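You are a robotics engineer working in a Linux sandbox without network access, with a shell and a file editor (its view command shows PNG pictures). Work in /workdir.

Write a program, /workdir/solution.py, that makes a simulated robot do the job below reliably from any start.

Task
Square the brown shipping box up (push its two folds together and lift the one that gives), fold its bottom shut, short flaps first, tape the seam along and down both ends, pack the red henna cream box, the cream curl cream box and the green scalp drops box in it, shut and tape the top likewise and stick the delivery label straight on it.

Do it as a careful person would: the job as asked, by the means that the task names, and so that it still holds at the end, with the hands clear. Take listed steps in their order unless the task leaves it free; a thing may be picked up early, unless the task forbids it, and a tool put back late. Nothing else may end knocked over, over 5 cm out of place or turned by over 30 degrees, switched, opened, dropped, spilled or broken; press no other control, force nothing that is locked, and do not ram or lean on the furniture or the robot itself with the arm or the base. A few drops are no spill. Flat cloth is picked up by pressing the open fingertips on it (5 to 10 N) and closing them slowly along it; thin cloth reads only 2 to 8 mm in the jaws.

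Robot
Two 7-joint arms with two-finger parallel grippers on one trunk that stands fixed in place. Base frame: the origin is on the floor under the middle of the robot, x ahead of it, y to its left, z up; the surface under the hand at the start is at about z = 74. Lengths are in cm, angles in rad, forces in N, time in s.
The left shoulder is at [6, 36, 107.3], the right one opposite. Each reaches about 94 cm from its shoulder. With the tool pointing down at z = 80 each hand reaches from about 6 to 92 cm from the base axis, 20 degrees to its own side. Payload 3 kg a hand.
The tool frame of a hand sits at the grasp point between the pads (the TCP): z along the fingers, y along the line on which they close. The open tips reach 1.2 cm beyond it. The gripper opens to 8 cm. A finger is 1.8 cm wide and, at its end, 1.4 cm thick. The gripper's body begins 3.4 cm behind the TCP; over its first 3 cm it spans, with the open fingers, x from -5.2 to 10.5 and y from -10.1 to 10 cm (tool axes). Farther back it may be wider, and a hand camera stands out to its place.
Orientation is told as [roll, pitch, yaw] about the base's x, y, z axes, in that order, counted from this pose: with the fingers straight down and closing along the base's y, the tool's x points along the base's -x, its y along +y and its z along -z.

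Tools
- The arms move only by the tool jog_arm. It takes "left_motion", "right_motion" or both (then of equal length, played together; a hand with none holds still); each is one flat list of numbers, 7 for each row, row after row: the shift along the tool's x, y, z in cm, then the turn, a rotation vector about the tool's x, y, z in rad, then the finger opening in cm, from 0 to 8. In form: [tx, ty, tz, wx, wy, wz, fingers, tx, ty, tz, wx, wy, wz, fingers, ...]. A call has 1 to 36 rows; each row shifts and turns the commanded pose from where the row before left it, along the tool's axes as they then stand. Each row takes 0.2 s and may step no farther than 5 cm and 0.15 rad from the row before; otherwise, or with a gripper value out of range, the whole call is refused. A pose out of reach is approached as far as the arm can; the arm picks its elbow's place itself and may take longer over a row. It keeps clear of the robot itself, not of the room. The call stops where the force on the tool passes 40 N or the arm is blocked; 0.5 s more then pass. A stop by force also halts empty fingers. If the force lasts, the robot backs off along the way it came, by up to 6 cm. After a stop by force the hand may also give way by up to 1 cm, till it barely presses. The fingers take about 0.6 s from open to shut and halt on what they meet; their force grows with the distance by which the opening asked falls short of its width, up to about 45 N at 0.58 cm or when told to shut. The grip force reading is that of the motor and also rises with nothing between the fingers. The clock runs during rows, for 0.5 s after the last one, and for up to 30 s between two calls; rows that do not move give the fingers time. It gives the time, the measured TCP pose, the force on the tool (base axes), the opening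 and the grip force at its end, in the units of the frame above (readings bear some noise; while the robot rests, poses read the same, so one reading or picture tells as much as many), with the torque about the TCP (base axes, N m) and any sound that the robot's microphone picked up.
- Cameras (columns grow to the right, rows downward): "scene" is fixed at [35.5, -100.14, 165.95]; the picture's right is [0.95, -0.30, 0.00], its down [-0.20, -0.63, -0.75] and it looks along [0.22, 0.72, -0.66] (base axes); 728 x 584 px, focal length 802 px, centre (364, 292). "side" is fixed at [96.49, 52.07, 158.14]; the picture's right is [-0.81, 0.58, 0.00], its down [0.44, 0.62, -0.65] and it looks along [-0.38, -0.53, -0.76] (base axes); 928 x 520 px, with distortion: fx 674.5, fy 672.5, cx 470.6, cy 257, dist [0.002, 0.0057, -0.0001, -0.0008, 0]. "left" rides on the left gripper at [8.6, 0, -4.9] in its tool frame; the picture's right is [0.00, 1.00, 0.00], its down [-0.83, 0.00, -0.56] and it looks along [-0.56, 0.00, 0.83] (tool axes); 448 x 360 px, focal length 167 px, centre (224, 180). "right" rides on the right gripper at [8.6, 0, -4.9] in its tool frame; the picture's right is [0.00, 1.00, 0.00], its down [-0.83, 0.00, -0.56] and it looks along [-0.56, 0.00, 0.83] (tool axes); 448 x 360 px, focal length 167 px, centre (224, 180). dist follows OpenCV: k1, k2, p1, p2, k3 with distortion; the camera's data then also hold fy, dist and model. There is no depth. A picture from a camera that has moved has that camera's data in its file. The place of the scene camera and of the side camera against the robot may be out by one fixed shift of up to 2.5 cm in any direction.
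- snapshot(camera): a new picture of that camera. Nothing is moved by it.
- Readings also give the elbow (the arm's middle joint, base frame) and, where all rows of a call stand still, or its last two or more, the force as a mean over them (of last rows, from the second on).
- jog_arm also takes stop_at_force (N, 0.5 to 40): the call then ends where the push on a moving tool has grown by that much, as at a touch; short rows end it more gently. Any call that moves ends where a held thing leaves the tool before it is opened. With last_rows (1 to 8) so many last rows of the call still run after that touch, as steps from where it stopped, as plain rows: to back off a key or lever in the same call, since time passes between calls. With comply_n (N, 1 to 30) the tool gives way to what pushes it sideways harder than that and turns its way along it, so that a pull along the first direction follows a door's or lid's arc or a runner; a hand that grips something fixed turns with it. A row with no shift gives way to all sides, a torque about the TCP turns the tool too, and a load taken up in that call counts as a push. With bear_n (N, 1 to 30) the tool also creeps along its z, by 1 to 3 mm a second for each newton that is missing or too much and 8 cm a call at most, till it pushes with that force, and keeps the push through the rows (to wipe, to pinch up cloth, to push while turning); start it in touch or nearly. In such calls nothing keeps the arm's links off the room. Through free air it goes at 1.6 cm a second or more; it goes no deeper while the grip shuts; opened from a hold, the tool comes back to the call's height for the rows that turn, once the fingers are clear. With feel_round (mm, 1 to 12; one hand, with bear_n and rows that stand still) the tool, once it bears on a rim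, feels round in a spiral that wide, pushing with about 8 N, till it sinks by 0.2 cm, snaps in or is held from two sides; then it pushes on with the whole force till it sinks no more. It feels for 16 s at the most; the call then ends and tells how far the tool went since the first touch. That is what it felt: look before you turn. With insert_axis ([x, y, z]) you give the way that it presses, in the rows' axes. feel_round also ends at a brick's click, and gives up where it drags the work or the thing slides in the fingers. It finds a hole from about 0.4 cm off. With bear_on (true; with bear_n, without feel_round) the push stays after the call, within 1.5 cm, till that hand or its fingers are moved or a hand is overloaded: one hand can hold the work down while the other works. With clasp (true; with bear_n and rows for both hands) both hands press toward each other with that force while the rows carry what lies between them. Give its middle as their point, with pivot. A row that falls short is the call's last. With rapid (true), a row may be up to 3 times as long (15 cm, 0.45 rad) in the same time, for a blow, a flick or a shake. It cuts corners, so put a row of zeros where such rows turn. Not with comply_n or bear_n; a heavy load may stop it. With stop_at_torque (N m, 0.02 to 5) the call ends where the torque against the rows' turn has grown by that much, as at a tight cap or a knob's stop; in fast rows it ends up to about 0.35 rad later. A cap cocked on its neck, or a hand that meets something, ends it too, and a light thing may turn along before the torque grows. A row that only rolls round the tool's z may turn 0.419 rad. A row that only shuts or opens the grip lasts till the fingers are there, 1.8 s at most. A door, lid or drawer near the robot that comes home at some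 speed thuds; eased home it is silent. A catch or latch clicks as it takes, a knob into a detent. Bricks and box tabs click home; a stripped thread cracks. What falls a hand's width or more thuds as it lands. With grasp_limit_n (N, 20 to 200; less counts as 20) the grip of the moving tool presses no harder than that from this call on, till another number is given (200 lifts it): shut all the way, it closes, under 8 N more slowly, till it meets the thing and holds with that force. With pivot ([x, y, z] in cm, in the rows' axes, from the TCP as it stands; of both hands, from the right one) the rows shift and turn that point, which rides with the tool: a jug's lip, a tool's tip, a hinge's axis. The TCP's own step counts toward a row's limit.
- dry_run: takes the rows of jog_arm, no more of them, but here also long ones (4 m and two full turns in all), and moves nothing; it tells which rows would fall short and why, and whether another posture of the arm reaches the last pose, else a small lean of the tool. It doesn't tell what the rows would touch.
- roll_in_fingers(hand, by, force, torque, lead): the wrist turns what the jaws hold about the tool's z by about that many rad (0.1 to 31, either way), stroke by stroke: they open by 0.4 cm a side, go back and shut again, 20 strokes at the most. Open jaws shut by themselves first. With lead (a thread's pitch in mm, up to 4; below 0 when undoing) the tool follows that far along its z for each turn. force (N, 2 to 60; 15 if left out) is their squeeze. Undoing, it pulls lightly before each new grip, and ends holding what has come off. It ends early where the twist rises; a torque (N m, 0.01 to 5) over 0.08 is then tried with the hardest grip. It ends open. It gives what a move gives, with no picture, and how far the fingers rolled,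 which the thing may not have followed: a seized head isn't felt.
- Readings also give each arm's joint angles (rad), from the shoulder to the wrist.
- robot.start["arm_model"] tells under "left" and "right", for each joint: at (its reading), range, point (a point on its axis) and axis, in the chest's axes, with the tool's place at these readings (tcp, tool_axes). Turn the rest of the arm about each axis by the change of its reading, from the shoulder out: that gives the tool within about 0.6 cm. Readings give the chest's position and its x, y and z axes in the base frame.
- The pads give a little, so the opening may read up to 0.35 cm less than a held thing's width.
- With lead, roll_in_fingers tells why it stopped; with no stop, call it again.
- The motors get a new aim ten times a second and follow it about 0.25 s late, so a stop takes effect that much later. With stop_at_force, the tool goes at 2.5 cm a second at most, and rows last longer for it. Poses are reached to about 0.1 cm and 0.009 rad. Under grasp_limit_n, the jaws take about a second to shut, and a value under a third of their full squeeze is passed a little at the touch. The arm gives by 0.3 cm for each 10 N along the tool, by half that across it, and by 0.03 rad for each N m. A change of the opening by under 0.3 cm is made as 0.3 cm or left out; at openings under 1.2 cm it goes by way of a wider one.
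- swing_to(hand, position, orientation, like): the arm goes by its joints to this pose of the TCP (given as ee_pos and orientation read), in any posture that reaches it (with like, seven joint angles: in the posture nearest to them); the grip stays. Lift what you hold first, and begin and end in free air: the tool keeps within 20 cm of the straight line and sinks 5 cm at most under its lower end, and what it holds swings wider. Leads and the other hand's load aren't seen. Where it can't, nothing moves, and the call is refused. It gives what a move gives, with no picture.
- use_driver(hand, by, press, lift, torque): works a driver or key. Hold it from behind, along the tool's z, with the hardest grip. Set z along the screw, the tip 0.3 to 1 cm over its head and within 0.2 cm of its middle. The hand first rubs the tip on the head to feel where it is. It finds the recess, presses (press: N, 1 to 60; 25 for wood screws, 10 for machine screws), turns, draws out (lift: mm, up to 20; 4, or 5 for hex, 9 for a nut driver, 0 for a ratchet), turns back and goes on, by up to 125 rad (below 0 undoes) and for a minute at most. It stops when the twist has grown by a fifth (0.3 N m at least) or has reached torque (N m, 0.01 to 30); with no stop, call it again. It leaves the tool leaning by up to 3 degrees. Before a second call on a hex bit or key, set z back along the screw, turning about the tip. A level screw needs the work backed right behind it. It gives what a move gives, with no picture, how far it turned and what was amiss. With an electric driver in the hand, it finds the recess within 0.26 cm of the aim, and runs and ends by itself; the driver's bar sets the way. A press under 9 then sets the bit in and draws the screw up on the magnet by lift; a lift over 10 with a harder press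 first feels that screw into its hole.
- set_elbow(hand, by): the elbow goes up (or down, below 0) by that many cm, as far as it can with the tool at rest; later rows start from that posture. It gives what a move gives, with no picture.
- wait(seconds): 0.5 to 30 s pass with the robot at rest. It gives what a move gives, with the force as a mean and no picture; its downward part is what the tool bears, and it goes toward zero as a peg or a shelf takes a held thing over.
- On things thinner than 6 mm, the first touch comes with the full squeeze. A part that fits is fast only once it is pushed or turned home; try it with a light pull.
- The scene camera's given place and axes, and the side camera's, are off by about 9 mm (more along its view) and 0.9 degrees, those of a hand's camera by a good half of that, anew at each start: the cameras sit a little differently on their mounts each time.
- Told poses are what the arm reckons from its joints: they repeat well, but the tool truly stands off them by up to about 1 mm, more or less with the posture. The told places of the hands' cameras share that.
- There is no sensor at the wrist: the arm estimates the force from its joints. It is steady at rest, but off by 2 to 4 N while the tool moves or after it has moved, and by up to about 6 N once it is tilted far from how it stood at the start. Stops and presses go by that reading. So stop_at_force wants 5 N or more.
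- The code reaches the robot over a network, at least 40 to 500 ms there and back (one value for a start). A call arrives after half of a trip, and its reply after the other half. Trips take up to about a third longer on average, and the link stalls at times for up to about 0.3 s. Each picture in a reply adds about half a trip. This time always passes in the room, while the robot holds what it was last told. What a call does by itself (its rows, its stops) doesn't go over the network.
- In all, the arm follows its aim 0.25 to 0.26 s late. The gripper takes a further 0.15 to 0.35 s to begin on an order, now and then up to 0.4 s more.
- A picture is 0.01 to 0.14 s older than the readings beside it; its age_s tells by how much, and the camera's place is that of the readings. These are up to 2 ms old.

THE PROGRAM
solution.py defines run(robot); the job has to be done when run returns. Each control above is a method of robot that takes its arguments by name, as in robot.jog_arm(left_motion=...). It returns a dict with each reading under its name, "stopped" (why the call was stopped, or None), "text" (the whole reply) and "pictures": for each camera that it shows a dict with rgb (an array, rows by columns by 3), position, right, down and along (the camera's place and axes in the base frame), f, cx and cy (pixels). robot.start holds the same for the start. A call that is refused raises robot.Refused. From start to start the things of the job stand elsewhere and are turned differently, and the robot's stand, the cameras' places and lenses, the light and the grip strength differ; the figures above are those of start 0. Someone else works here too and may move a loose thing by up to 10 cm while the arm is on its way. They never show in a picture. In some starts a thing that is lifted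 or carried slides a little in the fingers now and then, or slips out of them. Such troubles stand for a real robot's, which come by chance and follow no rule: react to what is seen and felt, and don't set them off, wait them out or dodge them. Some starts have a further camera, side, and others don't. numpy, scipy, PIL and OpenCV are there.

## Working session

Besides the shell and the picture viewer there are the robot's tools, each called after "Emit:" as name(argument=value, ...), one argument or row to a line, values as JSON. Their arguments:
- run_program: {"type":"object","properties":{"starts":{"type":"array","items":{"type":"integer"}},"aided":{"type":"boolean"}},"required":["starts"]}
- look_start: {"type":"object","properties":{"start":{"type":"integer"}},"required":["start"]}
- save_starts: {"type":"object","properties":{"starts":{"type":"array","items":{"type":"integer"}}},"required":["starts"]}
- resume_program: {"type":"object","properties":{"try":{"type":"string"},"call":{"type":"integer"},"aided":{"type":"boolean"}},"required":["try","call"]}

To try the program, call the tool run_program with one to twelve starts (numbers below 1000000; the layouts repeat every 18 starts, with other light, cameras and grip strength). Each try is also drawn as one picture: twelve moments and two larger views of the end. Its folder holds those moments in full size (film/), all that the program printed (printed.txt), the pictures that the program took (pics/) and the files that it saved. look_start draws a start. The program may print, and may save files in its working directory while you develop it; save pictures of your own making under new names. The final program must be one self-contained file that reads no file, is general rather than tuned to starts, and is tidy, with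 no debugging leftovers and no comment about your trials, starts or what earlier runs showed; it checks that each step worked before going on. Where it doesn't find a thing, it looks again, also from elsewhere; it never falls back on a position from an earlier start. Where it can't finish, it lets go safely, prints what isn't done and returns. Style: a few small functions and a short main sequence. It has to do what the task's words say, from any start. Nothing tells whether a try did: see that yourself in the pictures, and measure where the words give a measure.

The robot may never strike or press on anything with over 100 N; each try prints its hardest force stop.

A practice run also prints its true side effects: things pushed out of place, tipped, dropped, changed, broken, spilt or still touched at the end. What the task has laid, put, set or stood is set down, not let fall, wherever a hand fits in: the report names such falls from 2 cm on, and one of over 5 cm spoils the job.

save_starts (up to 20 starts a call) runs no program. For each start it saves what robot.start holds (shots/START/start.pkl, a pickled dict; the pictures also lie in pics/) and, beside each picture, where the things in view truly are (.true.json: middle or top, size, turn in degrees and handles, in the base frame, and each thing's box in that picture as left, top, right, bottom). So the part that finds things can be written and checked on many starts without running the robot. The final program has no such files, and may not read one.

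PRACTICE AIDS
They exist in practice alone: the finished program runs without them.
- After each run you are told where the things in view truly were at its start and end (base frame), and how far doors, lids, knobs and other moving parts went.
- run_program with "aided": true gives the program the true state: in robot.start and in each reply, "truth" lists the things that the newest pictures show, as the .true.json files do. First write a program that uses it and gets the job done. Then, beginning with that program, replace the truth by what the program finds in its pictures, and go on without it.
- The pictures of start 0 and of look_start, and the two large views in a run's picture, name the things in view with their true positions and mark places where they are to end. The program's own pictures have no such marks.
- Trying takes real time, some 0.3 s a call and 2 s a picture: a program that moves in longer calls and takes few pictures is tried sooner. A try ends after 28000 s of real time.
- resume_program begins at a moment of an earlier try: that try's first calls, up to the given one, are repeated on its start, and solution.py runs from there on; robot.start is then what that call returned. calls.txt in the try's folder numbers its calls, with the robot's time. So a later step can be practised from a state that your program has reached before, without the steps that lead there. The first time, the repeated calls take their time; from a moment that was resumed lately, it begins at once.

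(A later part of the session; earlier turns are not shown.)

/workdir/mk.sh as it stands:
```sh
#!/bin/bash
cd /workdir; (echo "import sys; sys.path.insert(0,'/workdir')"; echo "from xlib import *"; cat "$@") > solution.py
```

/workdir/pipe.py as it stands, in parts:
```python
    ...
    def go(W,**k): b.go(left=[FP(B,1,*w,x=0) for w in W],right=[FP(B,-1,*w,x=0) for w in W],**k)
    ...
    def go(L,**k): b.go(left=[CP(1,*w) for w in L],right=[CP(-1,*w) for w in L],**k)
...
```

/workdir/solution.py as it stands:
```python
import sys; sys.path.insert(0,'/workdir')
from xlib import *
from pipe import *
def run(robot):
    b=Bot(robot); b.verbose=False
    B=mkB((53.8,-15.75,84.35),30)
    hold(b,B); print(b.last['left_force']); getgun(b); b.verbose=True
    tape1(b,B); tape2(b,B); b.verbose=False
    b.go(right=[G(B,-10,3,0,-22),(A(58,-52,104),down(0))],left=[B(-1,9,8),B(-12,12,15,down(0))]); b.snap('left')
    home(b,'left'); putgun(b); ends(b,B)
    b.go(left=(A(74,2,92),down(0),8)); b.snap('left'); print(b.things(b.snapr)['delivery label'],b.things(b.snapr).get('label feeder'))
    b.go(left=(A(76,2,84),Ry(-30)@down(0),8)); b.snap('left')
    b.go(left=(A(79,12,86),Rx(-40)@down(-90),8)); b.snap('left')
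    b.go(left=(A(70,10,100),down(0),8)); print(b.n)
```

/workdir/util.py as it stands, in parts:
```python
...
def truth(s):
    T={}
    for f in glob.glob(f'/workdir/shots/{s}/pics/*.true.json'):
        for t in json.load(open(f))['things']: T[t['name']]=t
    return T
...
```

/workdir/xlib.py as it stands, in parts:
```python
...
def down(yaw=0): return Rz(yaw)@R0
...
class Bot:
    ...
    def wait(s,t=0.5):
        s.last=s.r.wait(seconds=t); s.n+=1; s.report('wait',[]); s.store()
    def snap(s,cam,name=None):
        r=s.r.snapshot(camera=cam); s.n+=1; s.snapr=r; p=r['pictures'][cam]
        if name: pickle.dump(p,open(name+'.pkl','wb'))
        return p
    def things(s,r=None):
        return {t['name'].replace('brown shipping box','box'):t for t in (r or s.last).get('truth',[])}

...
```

```bash
cd /workdir && cat show.py crop.py lay.py; cat runs/012_start5/printed.txt | cut -c1-220 | tail -50; ls shots/5 shots/5/pics; python3 -c "
from util import *
import json
for n,t in truth(5).items(): print(t)
"
```

```text
import sys,glob,os
from util import *
def rundir(k=None):
    ds=sorted(glob.glob('/workdir/runs/*'),key=lambda d:int(os.path.basename(d).split('_')[0]))
    return ds[-1] if k in (None,'-') else [d for d in ds if int(os.path.basename(d).split('_')[0])==int(k)][0]
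if __name__=='__main__':
    d=rundir(sys.argv[1]); pat=sys.argv[2]; cols=int(sys.argv[3]); w=int(sys.argv[4]) if len(sys.argv)>4 else 600
    fs=[f for p in pat.split(',') for f in sorted(glob.glob(f'{d}/{p}')) if f.endswith(('png','jpg'))]
    if len(sys.argv)>5: fs=eval('fs['+sys.argv[5]+']')
    ims=[]
    for f in fs:
        i=np.array(Image.open(f).convert('RGB')); h=int(w*0.8); s=min(w/i.shape[1],h/i.shape[0])
        i=cv2.resize(i,None,fx=s,fy=s,interpolation=cv2.INTER_CUBIC if s>1 else cv2.INTER_AREA)
        i=(255*(i/255.)**0.8).astype('u1')
        o=np.zeros((h,w,3),'u1'); o[:min(h,i.shape[0]),:min(w,i.shape[1])]=i[:h,:w]
        cv2.putText(o,os.path.basename(f)[:-4],(4,16),0,0.5,(255,255,0),1); ims.append(o)
    save('a',grid(ims,cols)); print(d,len(ims))
import sys,glob,os
from util import *
from show import rundir
# crop.py RUN pattern cols width cx cy cz halfsize [slice] : crops fixed-camera pictures round a 3D point
d=rundir(sys.argv[1]); cols=int(sys.argv[3]); w=int(sys.argv[4]); c=np.array([float(x) for x in sys.argv[5:8]]); r=float(sys.argv[8])
fs=[f for p in sys.argv[2].split(',') for f in sorted(glob.glob(f'{d}/pics/*{p}.png')) if not os.path.basename(f).startswith('000')]
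if len(sys.argv)>9: fs=eval('fs['+sys.argv[9]+']')
ims=[]
for f in fs:
    p={k:np.array(v) for k,v in json.load(open(f[:-3]+'json')).items()}; i=np.array(Image.open(f).convert('RGB'))
    uv,z=proj(p,c); h=r*p['f']/z; s=w/2/h
    o=cv2.warpAffine(i,np.array([[s,0,w/2-s*uv[0]],[0,s,w*.4-s*uv[1]]]),(w,int(w*.8)),flags=cv2.INTER_CUBIC)
    o=(255*(o/255.)**0.7).astype('u1'); cv2.putText(o,os.path.basename(f)[:-4],(4,16),0,0.5,(255,255,0),1); ims.append(o)
save('a',grid(ims,cols)); print(d,len(ims))
from util import *
ims=[]
for s in range(18):
    st=load(s); P=st['pictures']; o=ortho(P['scene'],74.5,(15,105),(-85,60),3).copy()
    T=truth(s)
    def px(p): return (int((60-p[1])*3),int((105-p[0])*3))
    for n,t in T.items():
        if 'size' in t and 'centre' in t and 'yaw' in t and ('cream' in n or 'drops' in n or 'label' in n or 'gun' in n):
            c=np.array(t['centre'][:2]); a=np.radians(t['yaw']); R=np.array([[np.cos(a),-np.sin(a)],[np.sin(a),np.cos(a)]])
            q=[px(c+R@np.array([i*t['size'][0],j*t['size'][1]])/2) for i,j in((1,1),(1,-1),(-1,-1),(-1,1))]
            cv2.polylines(o,[np.array(q)],True,(0,0,255),1)
    cv2.circle(o,px((60,-12)),3,(255,0,255),-1)
    cv2.putText(o,str(s)+(' side' if 'side' in P else ''),(4,16),0,0.6,(255,255,0),2); ims.append(o)
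save('a',grid(ims,4))
resumed state at call 9
#10  |r 61.2,-30.1,88.3 e 0.1,-0.1,0.7 a0 F -2,-4,11 g5.0  || W=92 B 61.0,-17.4,74.2 y-90 t0
#11  |l 51.0,7.5,79.3 e 0,0,0 a0 F 1,-3,2 g0.0 |r 61.1,-29.9,88.0 e 0,0,0.3 a0 F -2,-0,7 g5.0  || W=93 B 61.0,-17.2,74.2 y-90 t0
#12  |l 50.5,4.2,79.2 e 0,0.2,-0.1 a1 F -0,6,0 g0.0  || W=92 lb=16 B 60.8,-17.2,74.2 y-89 t0
#13  |l 51.0,2.4,79.2 e 0,0.4,-0.1 a1 F -2,10,-0 g0.0  || W=96 bb=-5 lb=34 B 60.8,-18.3,74.2 y-89 t0
#14  |l 51.4,0.5,79.1 e -0.1,0.2,-0.2 a0 F -4,6,-0 g0.0  || W=96 bb=-4 lb=51 B 61.4,-18.3,74.2 y-90 t0
#15  |l 52.2,0.5,79.1 e -0.1,0.2,-0.2 a1 F -5,7,-2 g0.0  || W=96 bb=-4 lb=53 B 61.8,-18.3,74.2 y-91 t0
#16  |l 52.4,0.4,79.1 e -0.2,0.1,-0.2 a1 F -4,6,-0 g0.0  || W=96 bb=-5 lb=55 B 63.0,-18.2,74.2 y-93 t0
#17  |l 52.4,0.4,79.1 e -0.2,0.1,-0.2 a1 F -5,5,1 g0.0  || W=95 bb=-3 lb=54 B 64.0,-17.8,74.3 y-93 t0
#19  |r 61.1,-34.0,93.5 e 0,0,-0.1 a0 F -1,1,-2 g5.0  || W=83 fb=-2 lb=36 B 66.1,-17.0,74.4 y-93 t1
#20  |l 50.0,8.0,79.3 e 0,0,0 a0 F -0,-1,1 g0.0  || W=82 bb=-2 fb=-2 lb=30 B 61.0,-10.8,74.4 y-96 t1
#21 wait  || W=82 bb=-2 fb=-2 lb=30 B 61.0,-10.8,74.4 y-96 t1
shots/5:
pics
start.pkl

shots/5/pics:
000_left.json
000_left.png
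000_left.true.json
000_right.json
000_right.png
000_right.true.json
000_scene.json
000_scene.png
000_scene.true.json
000_side.json
000_side.png
000_side.true.json
{'name': 'brown shipping box', 'centre': [61.1, -17.3, 74.2], 'size': [24.0, 10.1, 0.4], 'yaw': -90.0, 'tilt': 0, 'foot_top_z': [74.0, 74.3], 'box': [5, 147, 115, 188]}
{'name': 'red henna cream box', 'centre': [50.0, 9.5, 75.8], 'size': [5.2, 14.0, 3.6], 'yaw': 6.0, 'tilt': 0, 'foot_top_z': [74.0, 77.6], 'box': [108, 97, 202, 142]}
{'name': 'brown shipping box inside', 'top': [56.6, -17.3, 82.8], 'size': [22.8, 15.8], 'yaw': -90.0}
{'name': 'cream curl cream box', 'centre': [69.6, 15.2, 75.9], 'size': [4.6, 13.0, 3.8], 'yaw': 118.0, 'tilt': 0, 'foot_top_z': [74.0, 77.8], 'box': [174, 176, 222, 228]}
{'name': 'green scalp drops box', 'centre': [64.3, 30.7, 75.8], 'size': [3.8, 11.0, 3.6], 'yaw': 115.0, 'tilt': 0, 'foot_top_z': [74.0, 77.6], 'box': [251, 159, 285, 210]}
{'name': 'delivery label', 'centre': [85.9, 1.9, 81.5], 'size': [7.6, 11.4, 0.0], 'yaw': -88.0, 'tilt': 0, 'foot_top_z': [81.4, 81.6], 'box': [133, 250, 172, 274]}
{'name': 'brown shipping box left bottom flap', 'centre': [52.0, -13.9, 74.9], 'handles': [[48.6, -16.6, 75.0]], 'moves': 'turns', 'axis': [0.01, -1.0, 0.03], 'pivot': [56.4, -13.8, 74.9], 'now': 0.0, 'shut_open': [90.0, 0.0], 'box': [0, 105, 93, 153]}
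{'name': 'brown shipping box front bottom flap', 'centre': [51.7, -17.4, 74.2], 'handles': [[48.2, -13.5, 74.2]], 'moves': 'turns', 'axis': [-0.01, 1.0, 0.0], 'pivot': [56.0, -17.3, 74.2], 'now': 0.0, 'shut_open': [90.0, 0.0], 'box': [0, 102, 93, 149]}
{'name': 'brown shipping box left wall', 'centre': [61.0, -13.8, 74.9], 'moves': 'turns', 'axis': [-1.0, -0.01, 0.0], 'pivot': [61.1, -22.3, 75.0], 'now': 2.0, 'shut_open': [90.0, 0.0], 'box': [8, 150, 113, 190]}
{'name': 'brown shipping box back bottom flap', 'centre': [51.8, -34.4, 75.2], 'handles': [[48.4, -38.3, 75.2]], 'moves': 'turns', 'axis': [0.01, -1.0, 0.0], 'pivot': [56.1, -34.3, 75.2], 'now': 0.0, 'shut_open': [90.0, 0.0]}
{'name': 'brown shipping box left top flap', 'centre': [70.0, -13.7, 74.9], 'handles': [[73.5, -13.7, 74.9]], 'moves': 'turns', 'axis': [-0.01, 1.0, -0.03], 'pivot': [65.7, -13.7, 74.9], 'now': 0.0, 'shut_open': [90.0, 0.0], 'box': [40, 188, 124, 216]}
{'name': 'brown shipping box back wall', 'centre': [61.2, -34.3, 75.2], 'moves': 'turns', 'axis': [-1.0, -0.01, 0.0], 'pivot': [61.3, -46.3, 75.0], 'now': 178.0, 'shut_open': [90.0, 0.0], 'box': [0, 150, 40, 192]}
{'name': 'brown shipping box front top flap', 'centre': [70.5, -17.2, 74.2], 'handles': [[73.9, -17.2, 74.2]], 'moves': 'turns', 'axis': [0.01, -1.0, 0.0], 'pivot': [66.1, -17.3, 74.2], 'now': 0.0, 'shut_open': [90.0, 0.0], 'box': [40, 188, 125, 214]}
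{'name': 'brown shipping box right bottom flap', 'centre': [52.2, -37.9, 74.5], 'handles': [[48.7, -35.2, 74.4]], 'moves': 'turns', 'axis': [-0.01, 1.0, -0.03], 'pivot': [56.6, -37.8, 74.5], 'now': -0.0, 'shut_open': [90.0, 0.0]}
{'name': 'brown shipping box right wall', 'centre': [61.2, -37.8, 74.5], 'moves': 'turns', 'axis': [-1.0, -0.01, 0.0], 'pivot': [61.2, -29.3, 74.3], 'now': 2.0, 'shut_open': [90.0, 0.0]}
{'name': 'brown shipping box back top flap', 'centre': [70.6, -34.2, 75.2], 'handles': [[74.1, -34.2, 75.2]], 'moves': 'turns', 'axis': [-0.01, 1.0, 0.0], 'pivot': [66.3, -34.2, 75.2], 'now': 0.0, 'shut_open': [90.0, 0.0], 'box': [0, 192, 60, 218]}
```

```bash
cd /workdir && python3 lay.py && cp v/a.png v/lay.png; for r in 007 008 011; do echo "== $r"; tail -n +3 runs/${r}_start5/solution.py; head -3 runs/${r}_start5/calls.txt | cut -c1-200;  cat runs/${r}_start5/printed.txt | cut -c1-200 | tail -22; done
```

```text
== 007
def run(robot):
    b=Bot(robot)
    x=61.1; yl=-5.3; yc=-29.3
    def F(th,pre,dz=0):
        t=np.radians(th); return (A(x,yc-17*np.cos(t)-0.85+pre,74.9+17*np.sin(t)+dz),)
    b.wait(30); b.wait(30)
    b.go(right=[F(80,0),F(70,0),F(60,0),F(50,0),F(40,0),F(30,0),F(30,-1.5)],step=1)
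    b.wait(3)
    b.go(right=[F(40,0),F(50,0),F(60,0),F(70,0,-.5),F(80,0,-1),F(90,0,-1)],step=1)
    b.go(right=F(90,0,-2.6),step=0.5)
    for th in (100,110,120,130):
        b.go(left=(b.cmd['left'][0]+A(0,1.5 if th<115 else 3,0),),right=F(th,-0.5,-2.6),step=0.7)
    b.snap('scene'); b.snap('side')
    b.go(right=[F(110,0),F(90,0),F(70,0),F(60,0),F(50,0),F(40,0),F(30,0)],step=1)
    b.wait(3)
1 4.7 s jog_arm
2 6.7 s jog_arm
3 11.3 s jog_arm
resumed state at call 8
#9 wait   || W=90 B 61.0,-17.4,74.3 y-90 t1
#10 wait   || W=90 B 61.0,-17.4,74.3 y-90 t1
#11  |r 61.1,-46.4,83.4 e 0,0,0 a0 F 1,2,-1 g5.0   || W=34 B 61.0,-14.8,74.2 y-90 t0
#12 wait   || W=34 B 61.0,-14.8,74.2 y-90 t0
#13  |r 61.0,-30.1,90.9 e -0.1,0,0 a0 F 1,1,1 g5.0   || W=34 B 61.0,-14.8,74.2 y-90 t0
#14  |r 61.0,-30.1,89.3 e -0.1,0,0 a0 F 0,0,1 g5.0   || W=34 B 61.0,-14.8,74.2 y-90 t0
#15  |l 61.1,1.6,75.5 e 0,-0.1,0 a0 F -1,-2,2 g5.0 |r 61.0,-27.8,89.1 e -0.1,-0.1,0.1 a0 F -0,0,-0 g5.0   || W=34 B 61.0,-14.8,74.2 y-90 t0
#16  |l 61.1,3.2,75.5 e 0,0,0 a0 F -0,-1,2 g5.0 |r 61.0,-24.9,88.4 e -0.1,0,0.1 a0 F 1,0,-1 g5.0   || W=34 B 61.0,-14.8,74.2 y-90 t0
#17  |l 61.1,6.2,75.6 e 0,0,0.1 a0 F 0,-2,0 g5.0 |r 61.1,-22.2,87.1 e 0,0,0.1 a0 F -1,-0,-1 g5.0   || W=34 B 61.0,-14.8,74.2 y-90 t0
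#18  |l 61.1,9.2,75.5 e 0,0,0 a0 F 2,-2,2 g5.0 |r 61.0,-19.8,85.4 e -0.1,0,0.1 a0 F 0,-1,-0 g5.0   || W=33 B 61.0,-14.7,74.2 y-90 t0
#21  |r 61.0,-45.0,83.4 e -0.1,-0.1,0 a0 F 1,2,-0 g5.0   || W=33 B 61.0,-14.7,74.2 y-90 t0
#22 wait   || W=33 B 61.0,-14.7,74.2 y-90 t0
== 008
def run(robot):
    b=Bot(robot)
    x=61.1; yl=-5.3; yc=-29.3
    def F(th,pre,dz=0):
        t=np.radians(th); return (A(x,yc-17*np.cos(t)-0.85+pre,74.9+17*np.sin(t)+dz),)
    b.go(right=F(90,0,-2.6),step=0.5)
    for th in (95,100,110,120,130):
        b.go(left=(b.cmd['left'][0]+A(0,0.7 if th<105 else 2.5,0),),right=F(th,-0.3,-2.8),step=0.7)
    b.snap('scene'); b.snap('side')
    b.go(right=[F(110,0,-1),F(90,0,-1),F(70,0,-1),F(60,0,-1),F(50,0,-1),F(40,0),F(30,0)],step=1)
    b.wait(3)
1 4.7 s jog_arm
2 6.7 s jog_arm
3 11.3 s jog_arm
resumed state at call 8
#9  |r 61.1,-30.2,89.4 e 0,-0.1,0.1 a0 F -1,-3,2 g5.0   || W=91 B 61.0,-17.3,74.2 y-90 t0
#10  |l 61.1,1.0,75.5 e 0,0.1,0 a1 F -0,4,2 g5.0 |r 61.1,-29.2,89.1 e 0,-0.2,0 a0 F -1,-5,1 g5.0   || W=93 B 60.9,-17.2,74.7 y-90 t3
#11  |l 61.2,2.0,75.4 e 0.1,0.4,-0.1 a1 F -1,9,1 g5.0 |r 61.1,-27.9,88.9 e 0,-0.4,0.1 a0 F 0,-10,0 g5.0   || W=97 B 60.9,-16.4,74.2 y-90 t0
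#12  |l 61.2,4.6,75.5 e 0.1,0.5,0 a2 F 0,13,-1 g5.0 |r 61.1,-25.2,88.2 e 0,-0.6,0.1 a1 F 1,-14,1 g5.0   || W=98 B 61.0,-13.8,74.2 y-90 t0
#13  |l 61.3,7.1,75.5 e 0.2,0.5,0 a3 F 0,14,0 g5.0 |r 61.2,-22.6,87.2 e 0.1,-0.7,0.4 a1 F -1,-16,9 g5.0   || W=100 B 61.0,-11.5,74.3 y-90 t1
#14  |l 61.2,9.4,75.3 e 0.1,0.3,-0.2 a5 F -1,-2,1 g5.0 |r 61.6,-20.4,86.9 e 0.5,-0.8,1.8 a1 F 1,2,4 g5.0 stopped in row 5 (right hand): the force on the tool passed its limit at 40 N (the readings are
#17  |r 60.9,-45.0,83.3 e -0.2,-0.1,-0.1 a0 F 0,0,1 g5.0   || W=41 B 60.8,-8.8,74.2 y-89 t0
#18 wait   || W=41 B 60.8,-8.8,74.2 y-89 t0
== 011
from kin import *
def run(robot):
    b=Bot(robot)
    b.go(right=(b.cmd['right'][0]+A(0,0.3,-0.35),),step=0.3)
    b.go(left=[(A(61,5,80),),(A(58,8,95),),(A(50,10,95),down(0),0),(A(51,7.5,79.3),)])
    b.snap('scene'); b.snap('side')
    for x,y,yaw in ((50.5,4,0),(51,2,0),(51.5,0.3,0),(52.3,0.3,0),(52.6,0.3,8),(52.6,0.3,16)):
        b.go(left=(A(x,y,79.3),down(yaw)),step=0.7)
    b.snap('scene'); b.snap('side')
    b.go(right=[(b.cmd['right'][0]+A(0,-1,0.3),),(b.cmd['right'][0]+A(0,-4,6),)],step=0.5)
    b.go(left=(A(50,8,79.3),down(0)),step=0.7); b.wait(3)
    b.snap('scene'); b.snap('side')
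1 4.7 s jog_arm
2 6.7 s jog_arm
3 11.3 s jog_arm
resumed state at call 9
#10  |r 61.1,-30.0,89.0 e 0,-0.1,0.1 a0 F -0,-5,2 g5.0  || W=92 B 61.0,-17.4,74.2 y-90 t0
#11  |l 51.1,7.6,79.6 e 0.1,0.1,0.3 a2 F -2,6,10 g0.0  || W=64 lb=5 B 61.0,-9.5,74.2 y-90 t0
#14  |l 50.8,5.2,79.6 e 0.3,1.2,0.3 a4 F -6,34,12 g0.0  || W=69 fb=-2 lb=11 B 60.7,-11.9,74.2 y-89 t1
#15  |l 50.8,5.1,79.5 e -0.2,3.1,0.2 a6 F 0,1,1 g0.4 stopped in row 2 (left hand): F passed its limit at 45 N (the readings are from after the stop) || W=68 lb=6 B 60.7,-11.9,74.2 y-87 t0
#16  |l 51.6,3.3,79.9 e 0.1,3.0,0.6 a7 F -4,4,8 g0.0 stopped in row 6 (left hand): F passed its limit at 44 N (the readings are from after the stop) || W=71 lb=7 B 61.1,-14.0,74.2 y-88 t0
#17  |l 52.5,2.1,80.2 e 0.2,1.8,0.9 a7 F -0,0,2 g0.0 stopped in row 5 (left hand): F passed its limit at 48 N (the readings are from after the stop) || W=72 lb=6 B 61.7,-15.3,74.2 y-88 t0
#18  |l 52.7,1.3,80.4 e 0.1,1.0,1.1 a7 F -1,-1,2 g0.0 stopped in row 3 (left hand): F passed its limit at 47 N (the readings are from after the stop) || W=70 lb=5 B 62.4,-16.1,74.3 y-89 t1
#19  |l 52.6,1.0,80.2 e 0,0.7,0.9 a4 F -16,23,22 g0.0  || W=68 lb=8 B 63.1,-16.6,74.5 y-91 t1
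#22  |r 62.4,-38.6,96.2 e 1.2,-4.7,1.2 a0 F -0,-0,-1 g5.0  || W=27 B 63.2,-15.7,74.2 y-91 t0
#23  |l 50.0,8.2,79.5 e 0,0.2,0.2 a1 F -1,-1,1 g0.0  || W=27 B 63.2,-15.7,74.2 y-91 t0
#24 wait  || W=27 B 63.2,-15.7,74.2 y-91 t0
```

View /workdir/v/lay.png

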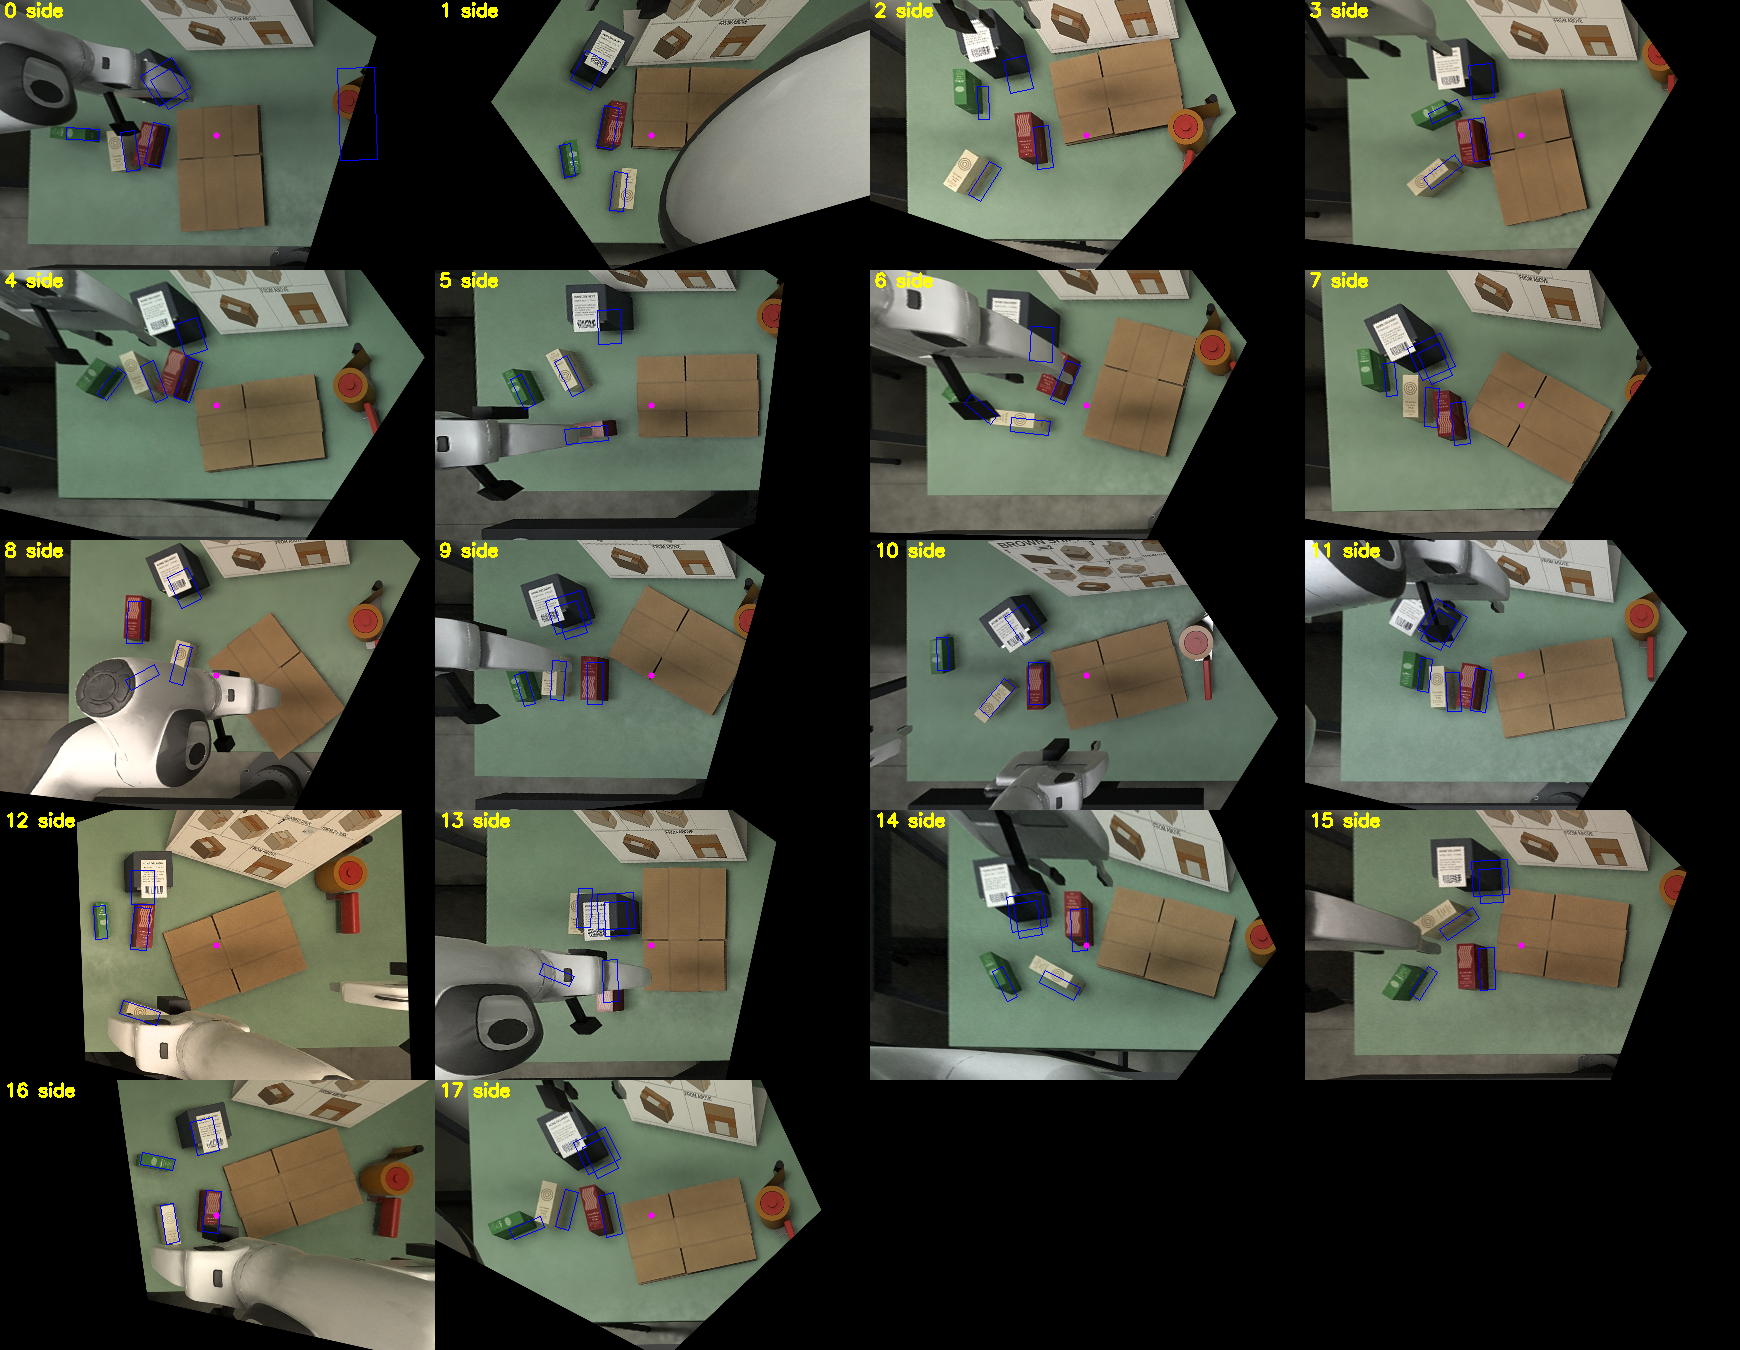

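```bash
cd /workdir && ls runs/045_start5/pics | tail -12; tail -n +3 runs/045_start5/solution.py; python3 show.py 45 'pics/*left.png' 2 800 -2:; grep -l feeder shots/*/pics/*.true.json | head -3; python3 -c "
from util import *
for s in range(18):
    T=truth(s)
    print(s,[(t['centre'],t['yaw'],t['size'],t.get('tilt')) for n,t in T.items() if 'label' in n])
"
```

```text
302_left.json
302_left.png
309_right.json
309_right.png
311_right.json
311_right.png
314_left.json
314_left.png
316_left.json
316_left.png
318_left.json
318_left.png
from pipe import *
def run(robot):
    b=Bot(robot); b.verbose=False
    B=mkB((53.8,-15.75,84.35),30)
    hold(b,B); print(b.last['left_force']); getgun(b); b.verbose=True
    tape1(b,B); tape2(b,B); b.verbose=False
    b.go(right=[G(B,-10,3,0,-22),(A(58,-52,104),down(0))],left=[B(-1,9,8),B(-12,12,15,down(0))]); b.snap('left')
    home(b,'left'); putgun(b); ends(b,B)
    b.go(left=(A(74,2,92),down(0),8)); b.snap('left'); print(b.things(b.snapr)['delivery label'],b.things(b.snapr).get('label feeder'))
    b.go(left=(A(76,2,84),Ry(-30)@down(0),8)); b.snap('left')
    b.go(left=(A(79,12,86),Rx(-40)@down(-90),8)); b.snap('left')
    b.go(left=(A(70,10,100),down(0),8)); print(b.n)
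/workdir/runs/045_start5 2
shots/0/pics/000_left.true.json
shots/0/pics/000_right.true.json
shots/0/pics/000_scene.true.json
0 [([75.4, 3.5, 81.5], -58.0, [7.6, 11.4, 0.0], 0), ([77.6, 4.8, 77.7], -58.0, [12.0, 11.8, 7.5], 0)]
1 [([81.5, 8.8, 81.5], -119.0, [7.6, 11.4, 0.0], 0)]
2 [([80.2, 10.6, 81.5], -77.0, [7.6, 11.4, 0.0], 0)]
3 [([77.9, 1.1, 81.5], -84.0, [7.6, 11.4, 0.0], 0)]
4 [([82.6, -3.8, 81.5], -72.0, [7.6, 11.4, 0.0], 0)]
5 [([85.9, 1.9, 81.5], -88.0, [7.6, 11.4, 0.0], 0)]
6 [([80.2, 2.8, 81.5], -93.0, [7.6, 11.4, 0.0], 0)]
7 [([73.6, 16.7, 81.5], -66.0, [7.6, 11.4, 0.0], 0), ([75.9, 17.8, 77.7], -66.0, [12.0, 11.8, 7.5], 0)]
8 [([89.0, -1.5, 81.5], -66.0, [7.6, 11.4, 0.0], 0)]
9 [([78.4, 14.7, 81.5], -72.0, [7.6, 11.4, 0.0], 0), ([80.8, 15.5, 77.7], -72.0, [12.0, 11.8, 7.5], 0)]
10 [([76.6, 8.7, 81.5], -55.0, [7.6, 11.4, 0.0], 0)]
11 [([74.9, 15.3, 81.5], -121.0, [7.6, 11.4, 0.0], 0), ([77.2, 14.0, 77.7], -121.0, [12.0, 11.8, 7.5], 0)]
12 [([79.1, 12.4, 81.5], -90.0, [7.6, 11.4, 0.0], 0)]
13 [([68.7, -0.5, 81.5], -88.0, [7.6, 11.4, 0.0], 0), ([71.3, -0.4, 77.7], -88.0, [12.0, 11.8, 7.5], 0)]
14 [([68.4, 7.3, 81.5], -80.0, [7.6, 11.4, 0.0], 0), ([70.9, 7.7, 77.7], -80.0, [12.0, 11.8, 7.5], 0)]
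15 [([79.7, -2.0, 81.5], -87.0, [7.6, 11.4, 0.0], 0), ([82.3, -1.9, 77.7], -87.0, [12.0, 11.8, 7.5], 0)]
16 [([86.2, -8.3, 81.5], -78.0, [7.6, 11.4, 0.0], 0)]
17 [([79.0, 4.9, 81.5], -64.0, [7.6, 11.4, 0.0], 0), ([81.4, 6.0, 77.7], -64.0, [12.0, 11.8, 7.5], 0)]
```

View /workdir/v/a.png

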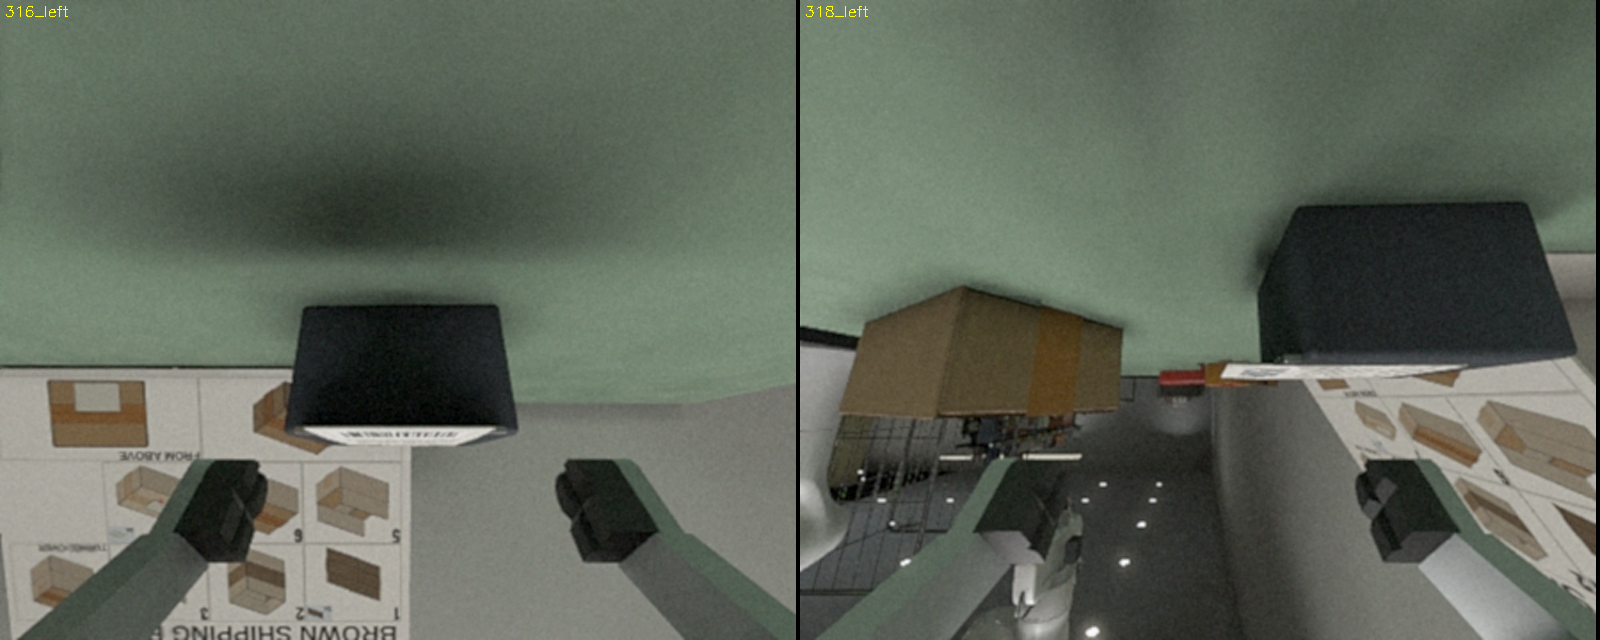

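```bash
cd /workdir && cat > e1.py <<'E'
from pipe import *
def run(robot):
    b=Bot(robot)
    c=A(85.9,1.9,81.5); yaw=-88+90; d=Rz(yaw)@A(1,0,0)
    def P(s,h,pitch,g=None):
        R=Rz(yaw)@Ry(pitch-90)@down(-90)
        return (c+d*(s-5.7)+A(0,0,h)-R[:,2]*1.2,R,g)
    print(P(0,0,40)[1])
    b.go(left=[(A(70,6,100),down(-88),4),P(-4,8,40),P(-2.5,0,40),P(1.7,0,40)],turn=.15,step=3)
    b.snap('left'); b.snap('side')
    b.go(left=(None,None,0)); b.wait(1); b.snap('left')
    def lab():
        for cam in ('left','side'):
            b.snap(cam); t=b.things(b.snapr).get('delivery label')
            if t: print(cam,t)
    b.go(left=[P(1.7,1,40),P(1.7,3,40)],step=.5); lab()
    b.go(left=[P(1.7,8,40),P(0,14,40)],step=1); lab()
    b.go(left=[P(-3,18,90)],step=1); lab()
    b.wait(1); lab()
E
./mk.sh e1.py
```

```text
(no output)
```

Emit:
resume_program(
  try="045_start5",
  call=260,
  aided=true,
)

```text
start 5: the program ran to its end; ended at 574 s after 18 calls; force stops 0; side effects: order label is still touched; picture: runs/046_start5/film.png
truly, at the start (base frame, cm): brown shipping box middle [61.1, -17.3, 74.2], turned -90.0 degrees; red henna cream box middle [50.0, 9.5, 75.8], turned 6.0 degrees; brown shipping box inside top [56.6, -17.3, 82.8], turned -90.0 degrees; cream curl cream box middle [69.6, 15.2, 75.9], turned 118.0 degrees; green scalp drops box middle [64.3, 30.7, 75.8], turned 115.0 degrees; delivery label middle [85.9, 1.9, 81.5], turned -88.0 degrees; brown shipping box left bottom flap middle [52.0, -13.9, 74.9], turned to 0.0 degrees (shut 90.0, open 0.0); brown shipping box front bottom flap middle [51.7, -17.4, 74.2], turned to 0.0 degrees (shut 90.0, open 0.0); brown shipping box left wall middle [61.0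, -13.8, 74.9], turned to 2.0 degrees (shut 90.0, open 0.0); brown shipping box back bottom flap middle [51.8, -34.4, 75.2], turned to 0.0 degrees (shut 90.0, open 0.0); brown shipping box left top flap middle [70.0, -13.7, 74.9], turned to 0.0 degrees (shut 90.0, open 0.0); brown shipping box back wall middle [61.2, -34.3, 75.2], turned to 178.0 degrees (shut 90.0, open 0.0); brown shipping box front top flap middle [70.5, -17.2, 74.2], turned to 0.0 degrees (shut 90.0, open 0.0); brown shipping box right bottom flap middle [52.2, -37.9, 74.5], turned to -0.0 degrees (shut 90.0, open 0.0); brown shipping box right wall middle [61.2, -37.8, 74.5], turned to 2.0 degrees (shut 90.0, open 0.0); brown shipping box back top flap middle [70.6, -34.2, 75.2], turned to 0.0 degrees (shut 90.0, open 0.0)
truly, at the end (base frame, cm): brown shipping box middle [58.5, -23.1, 79.2], turned -150.0 degrees; delivery label middle [77.3, 1.6, 95.2], turned -88.0 degrees; label feeder middle [88.5, 1.9, 77.7], turned -88.0 degrees; brown shipping box left top flap middle [60.7, -12.0, 83.9], turned to 90.0 degrees (shut 90.0, open 0.0); brown shipping box left wall middle [64.4, -9.7, 79.2], turned to 87.7 degrees (shut 90.0, open 0.0); brown shipping box back top flap middle [51.4, -12.1, 84.3], turned to 90.2 degrees (shut 90.0, open 0.0); brown shipping box front top flap middle [56.3, -19.4, 84.3], turned to 90.2 degrees (shut 90.0, open 0.0); brown shipping box right top flap middle [46.9, -19.5, 83.9], turned to 90.0 degrees (shut 90.0, open 0.0); brown shipping box back wall middle [49.2, -8.4, 79.2], turned to 92.3 degrees (shut 90.0, open 0.0); brown shipping box right wall middle [43.3, -21.8, 79.2], turned to 87.7 degrees (shut 90.0, open 0.0); shipping box leaflet middle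 [105.9, -18.0, 87.3], turned -90.0 degrees
truly, parts that move: brown shipping box left bottom flap turns from 90 (shut) to 0 (open) degrees: 0 at the start, 0 to 0 on the way, 0 at the end; brown shipping box front bottom flap turns from 90 (shut) to 0 (open) degrees: 0 at the start, 0 to 90 on the way, 90 at the end; brown shipping box left wall turns from 90 (shut) to 0 (open) degrees: 2 at the start, 2 to 87.7 on the way, 87.7 at the end; brown shipping box back bottom flap turns from 90 (shut) to 0 (open) degrees: 0 at the start, 0 to 0 on the way, 0 at the end; brown shipping box left top flap turns from 90 (shut) to 0 (open) degrees: 0 at the start, 0 to 90 on the way, 90 at the end; brown shipping box back wall turns from 90 (shut) to 0 (open) degrees: 178 at the start, 92.3 to 178 on the way, 92.3 at the end; brown shipping box front top flap turns from 90 (shut) to 0 (open) degrees: 0 at the start, 0 to 90.3 on the way, 90.2 at the end; brown shipping box right bottom flap turns from 90 (shut) to 0 (open) degrees: -0 at the start, -0 to -0 on the way, -0 at the end
resumed state at call 260
[[-3.48994967e-02  6.42396041e-01  7.65577790e-01]
 [ 9.99390827e-01  2.24329641e-02  2.67345655e-02]
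 [-1.70096036e-16  7.66044443e-01 -6.42787610e-01]]
#261  |l 81.0,1.7,82.2 e 0,0,-0.1 a0 F 0,-1,2 g4.0 hardest press of base, trunk or arm so far: 39 N || W=87.7 bt=90 ft=90 lt=90 rt=90 B 58.5,-23.1,79.2 y-150 t90
#264  |l 81.0,1.6,83.2 e 0,-0.1,0.9 a1 F -3,-2,17 g0.3  
#265 wait  
#267  |l 81.0,1.8,85.2 e 0,0,-0.1 a0 F 1,-1,2 g0.0  
left {'name': 'delivery label', 'centre': [86.0, 2.0, 83.4], 'size': [7.6, 11.4, 0.0], 'yaw': -88.0, 'tilt': 18, 'foot_top_z': [81.5, 85.3]}
side {'name': 'delivery label', 'centre': [86.0, 2.0, 83.4], 'size': [7.6, 11.4, 0.0], 'yaw': -87.0, 'tilt': 18, 'foot_top_z': [81.5, 85.3]}
#270  |l 79.3,1.7,96.2 e 0.1,0,-0.1 a0 F 1,-1,0 g0.0  
left {'name': 'delivery label', 'centre': [82.9, 1.8, 92.1], 'size': [7.6, 11.4, 0.0], 'yaw': -87.0, 'tilt': 52, 'foot_top_z': [87.8, 96.4]}
side {'name': 'delivery label', 'centre': [82.9, 1.8, 92.1], 'size': [7.6, 11.4, 0.0], 'yaw': -87.0, 'tilt': 52, 'foot_top_z': [87.8, 96.4]}
#273  |l 77.3,1.7,100.7 e 0.1,0.1,0 a0 F 1,-2,2 g0.0  
left {'name': 'delivery label', 'centre': [77.3, 1.6, 95.2], 'size': [7.6, 11.4, 0.0], 'yaw': -88.0, 'tilt': 90, 'foot_top_z': [89.4, 100.9]}
side {'name': 'delivery label', 'centre': [77.3, 1.6, 95.2], 'size': [7.6, 11.4, 0.0], 'yaw': -88.0, 'tilt': 90, 'foot_top_z': [89.4, 100.9]}
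#276 wait  
left {'name': 'delivery label', 'centre': [77.3, 1.6, 95.2], 'size': [7.6, 11.4, 0.0], 'yaw': -88.0, 'tilt': 90, 'foot_top_z': [89.4, 100.9]}
side {'name': 'delivery label', 'centre': [77.3, 1.6, 95.2], 'size': [7.6, 11.4, 0.0], 'yaw': -88.0, 'tilt': 90, 'foot_top_z': [89.4, 100.9]}
```

```bash
cd /workdir && python3 show.py 46 'pics/*left.png' 3 560 -6: && cp v/a.png v/b.png && python3 crop.py 46 side 3 560 82 2 88 14 -5:
```

```text
/workdir/runs/046_start5 6
/workdir/runs/046_start5 5
```

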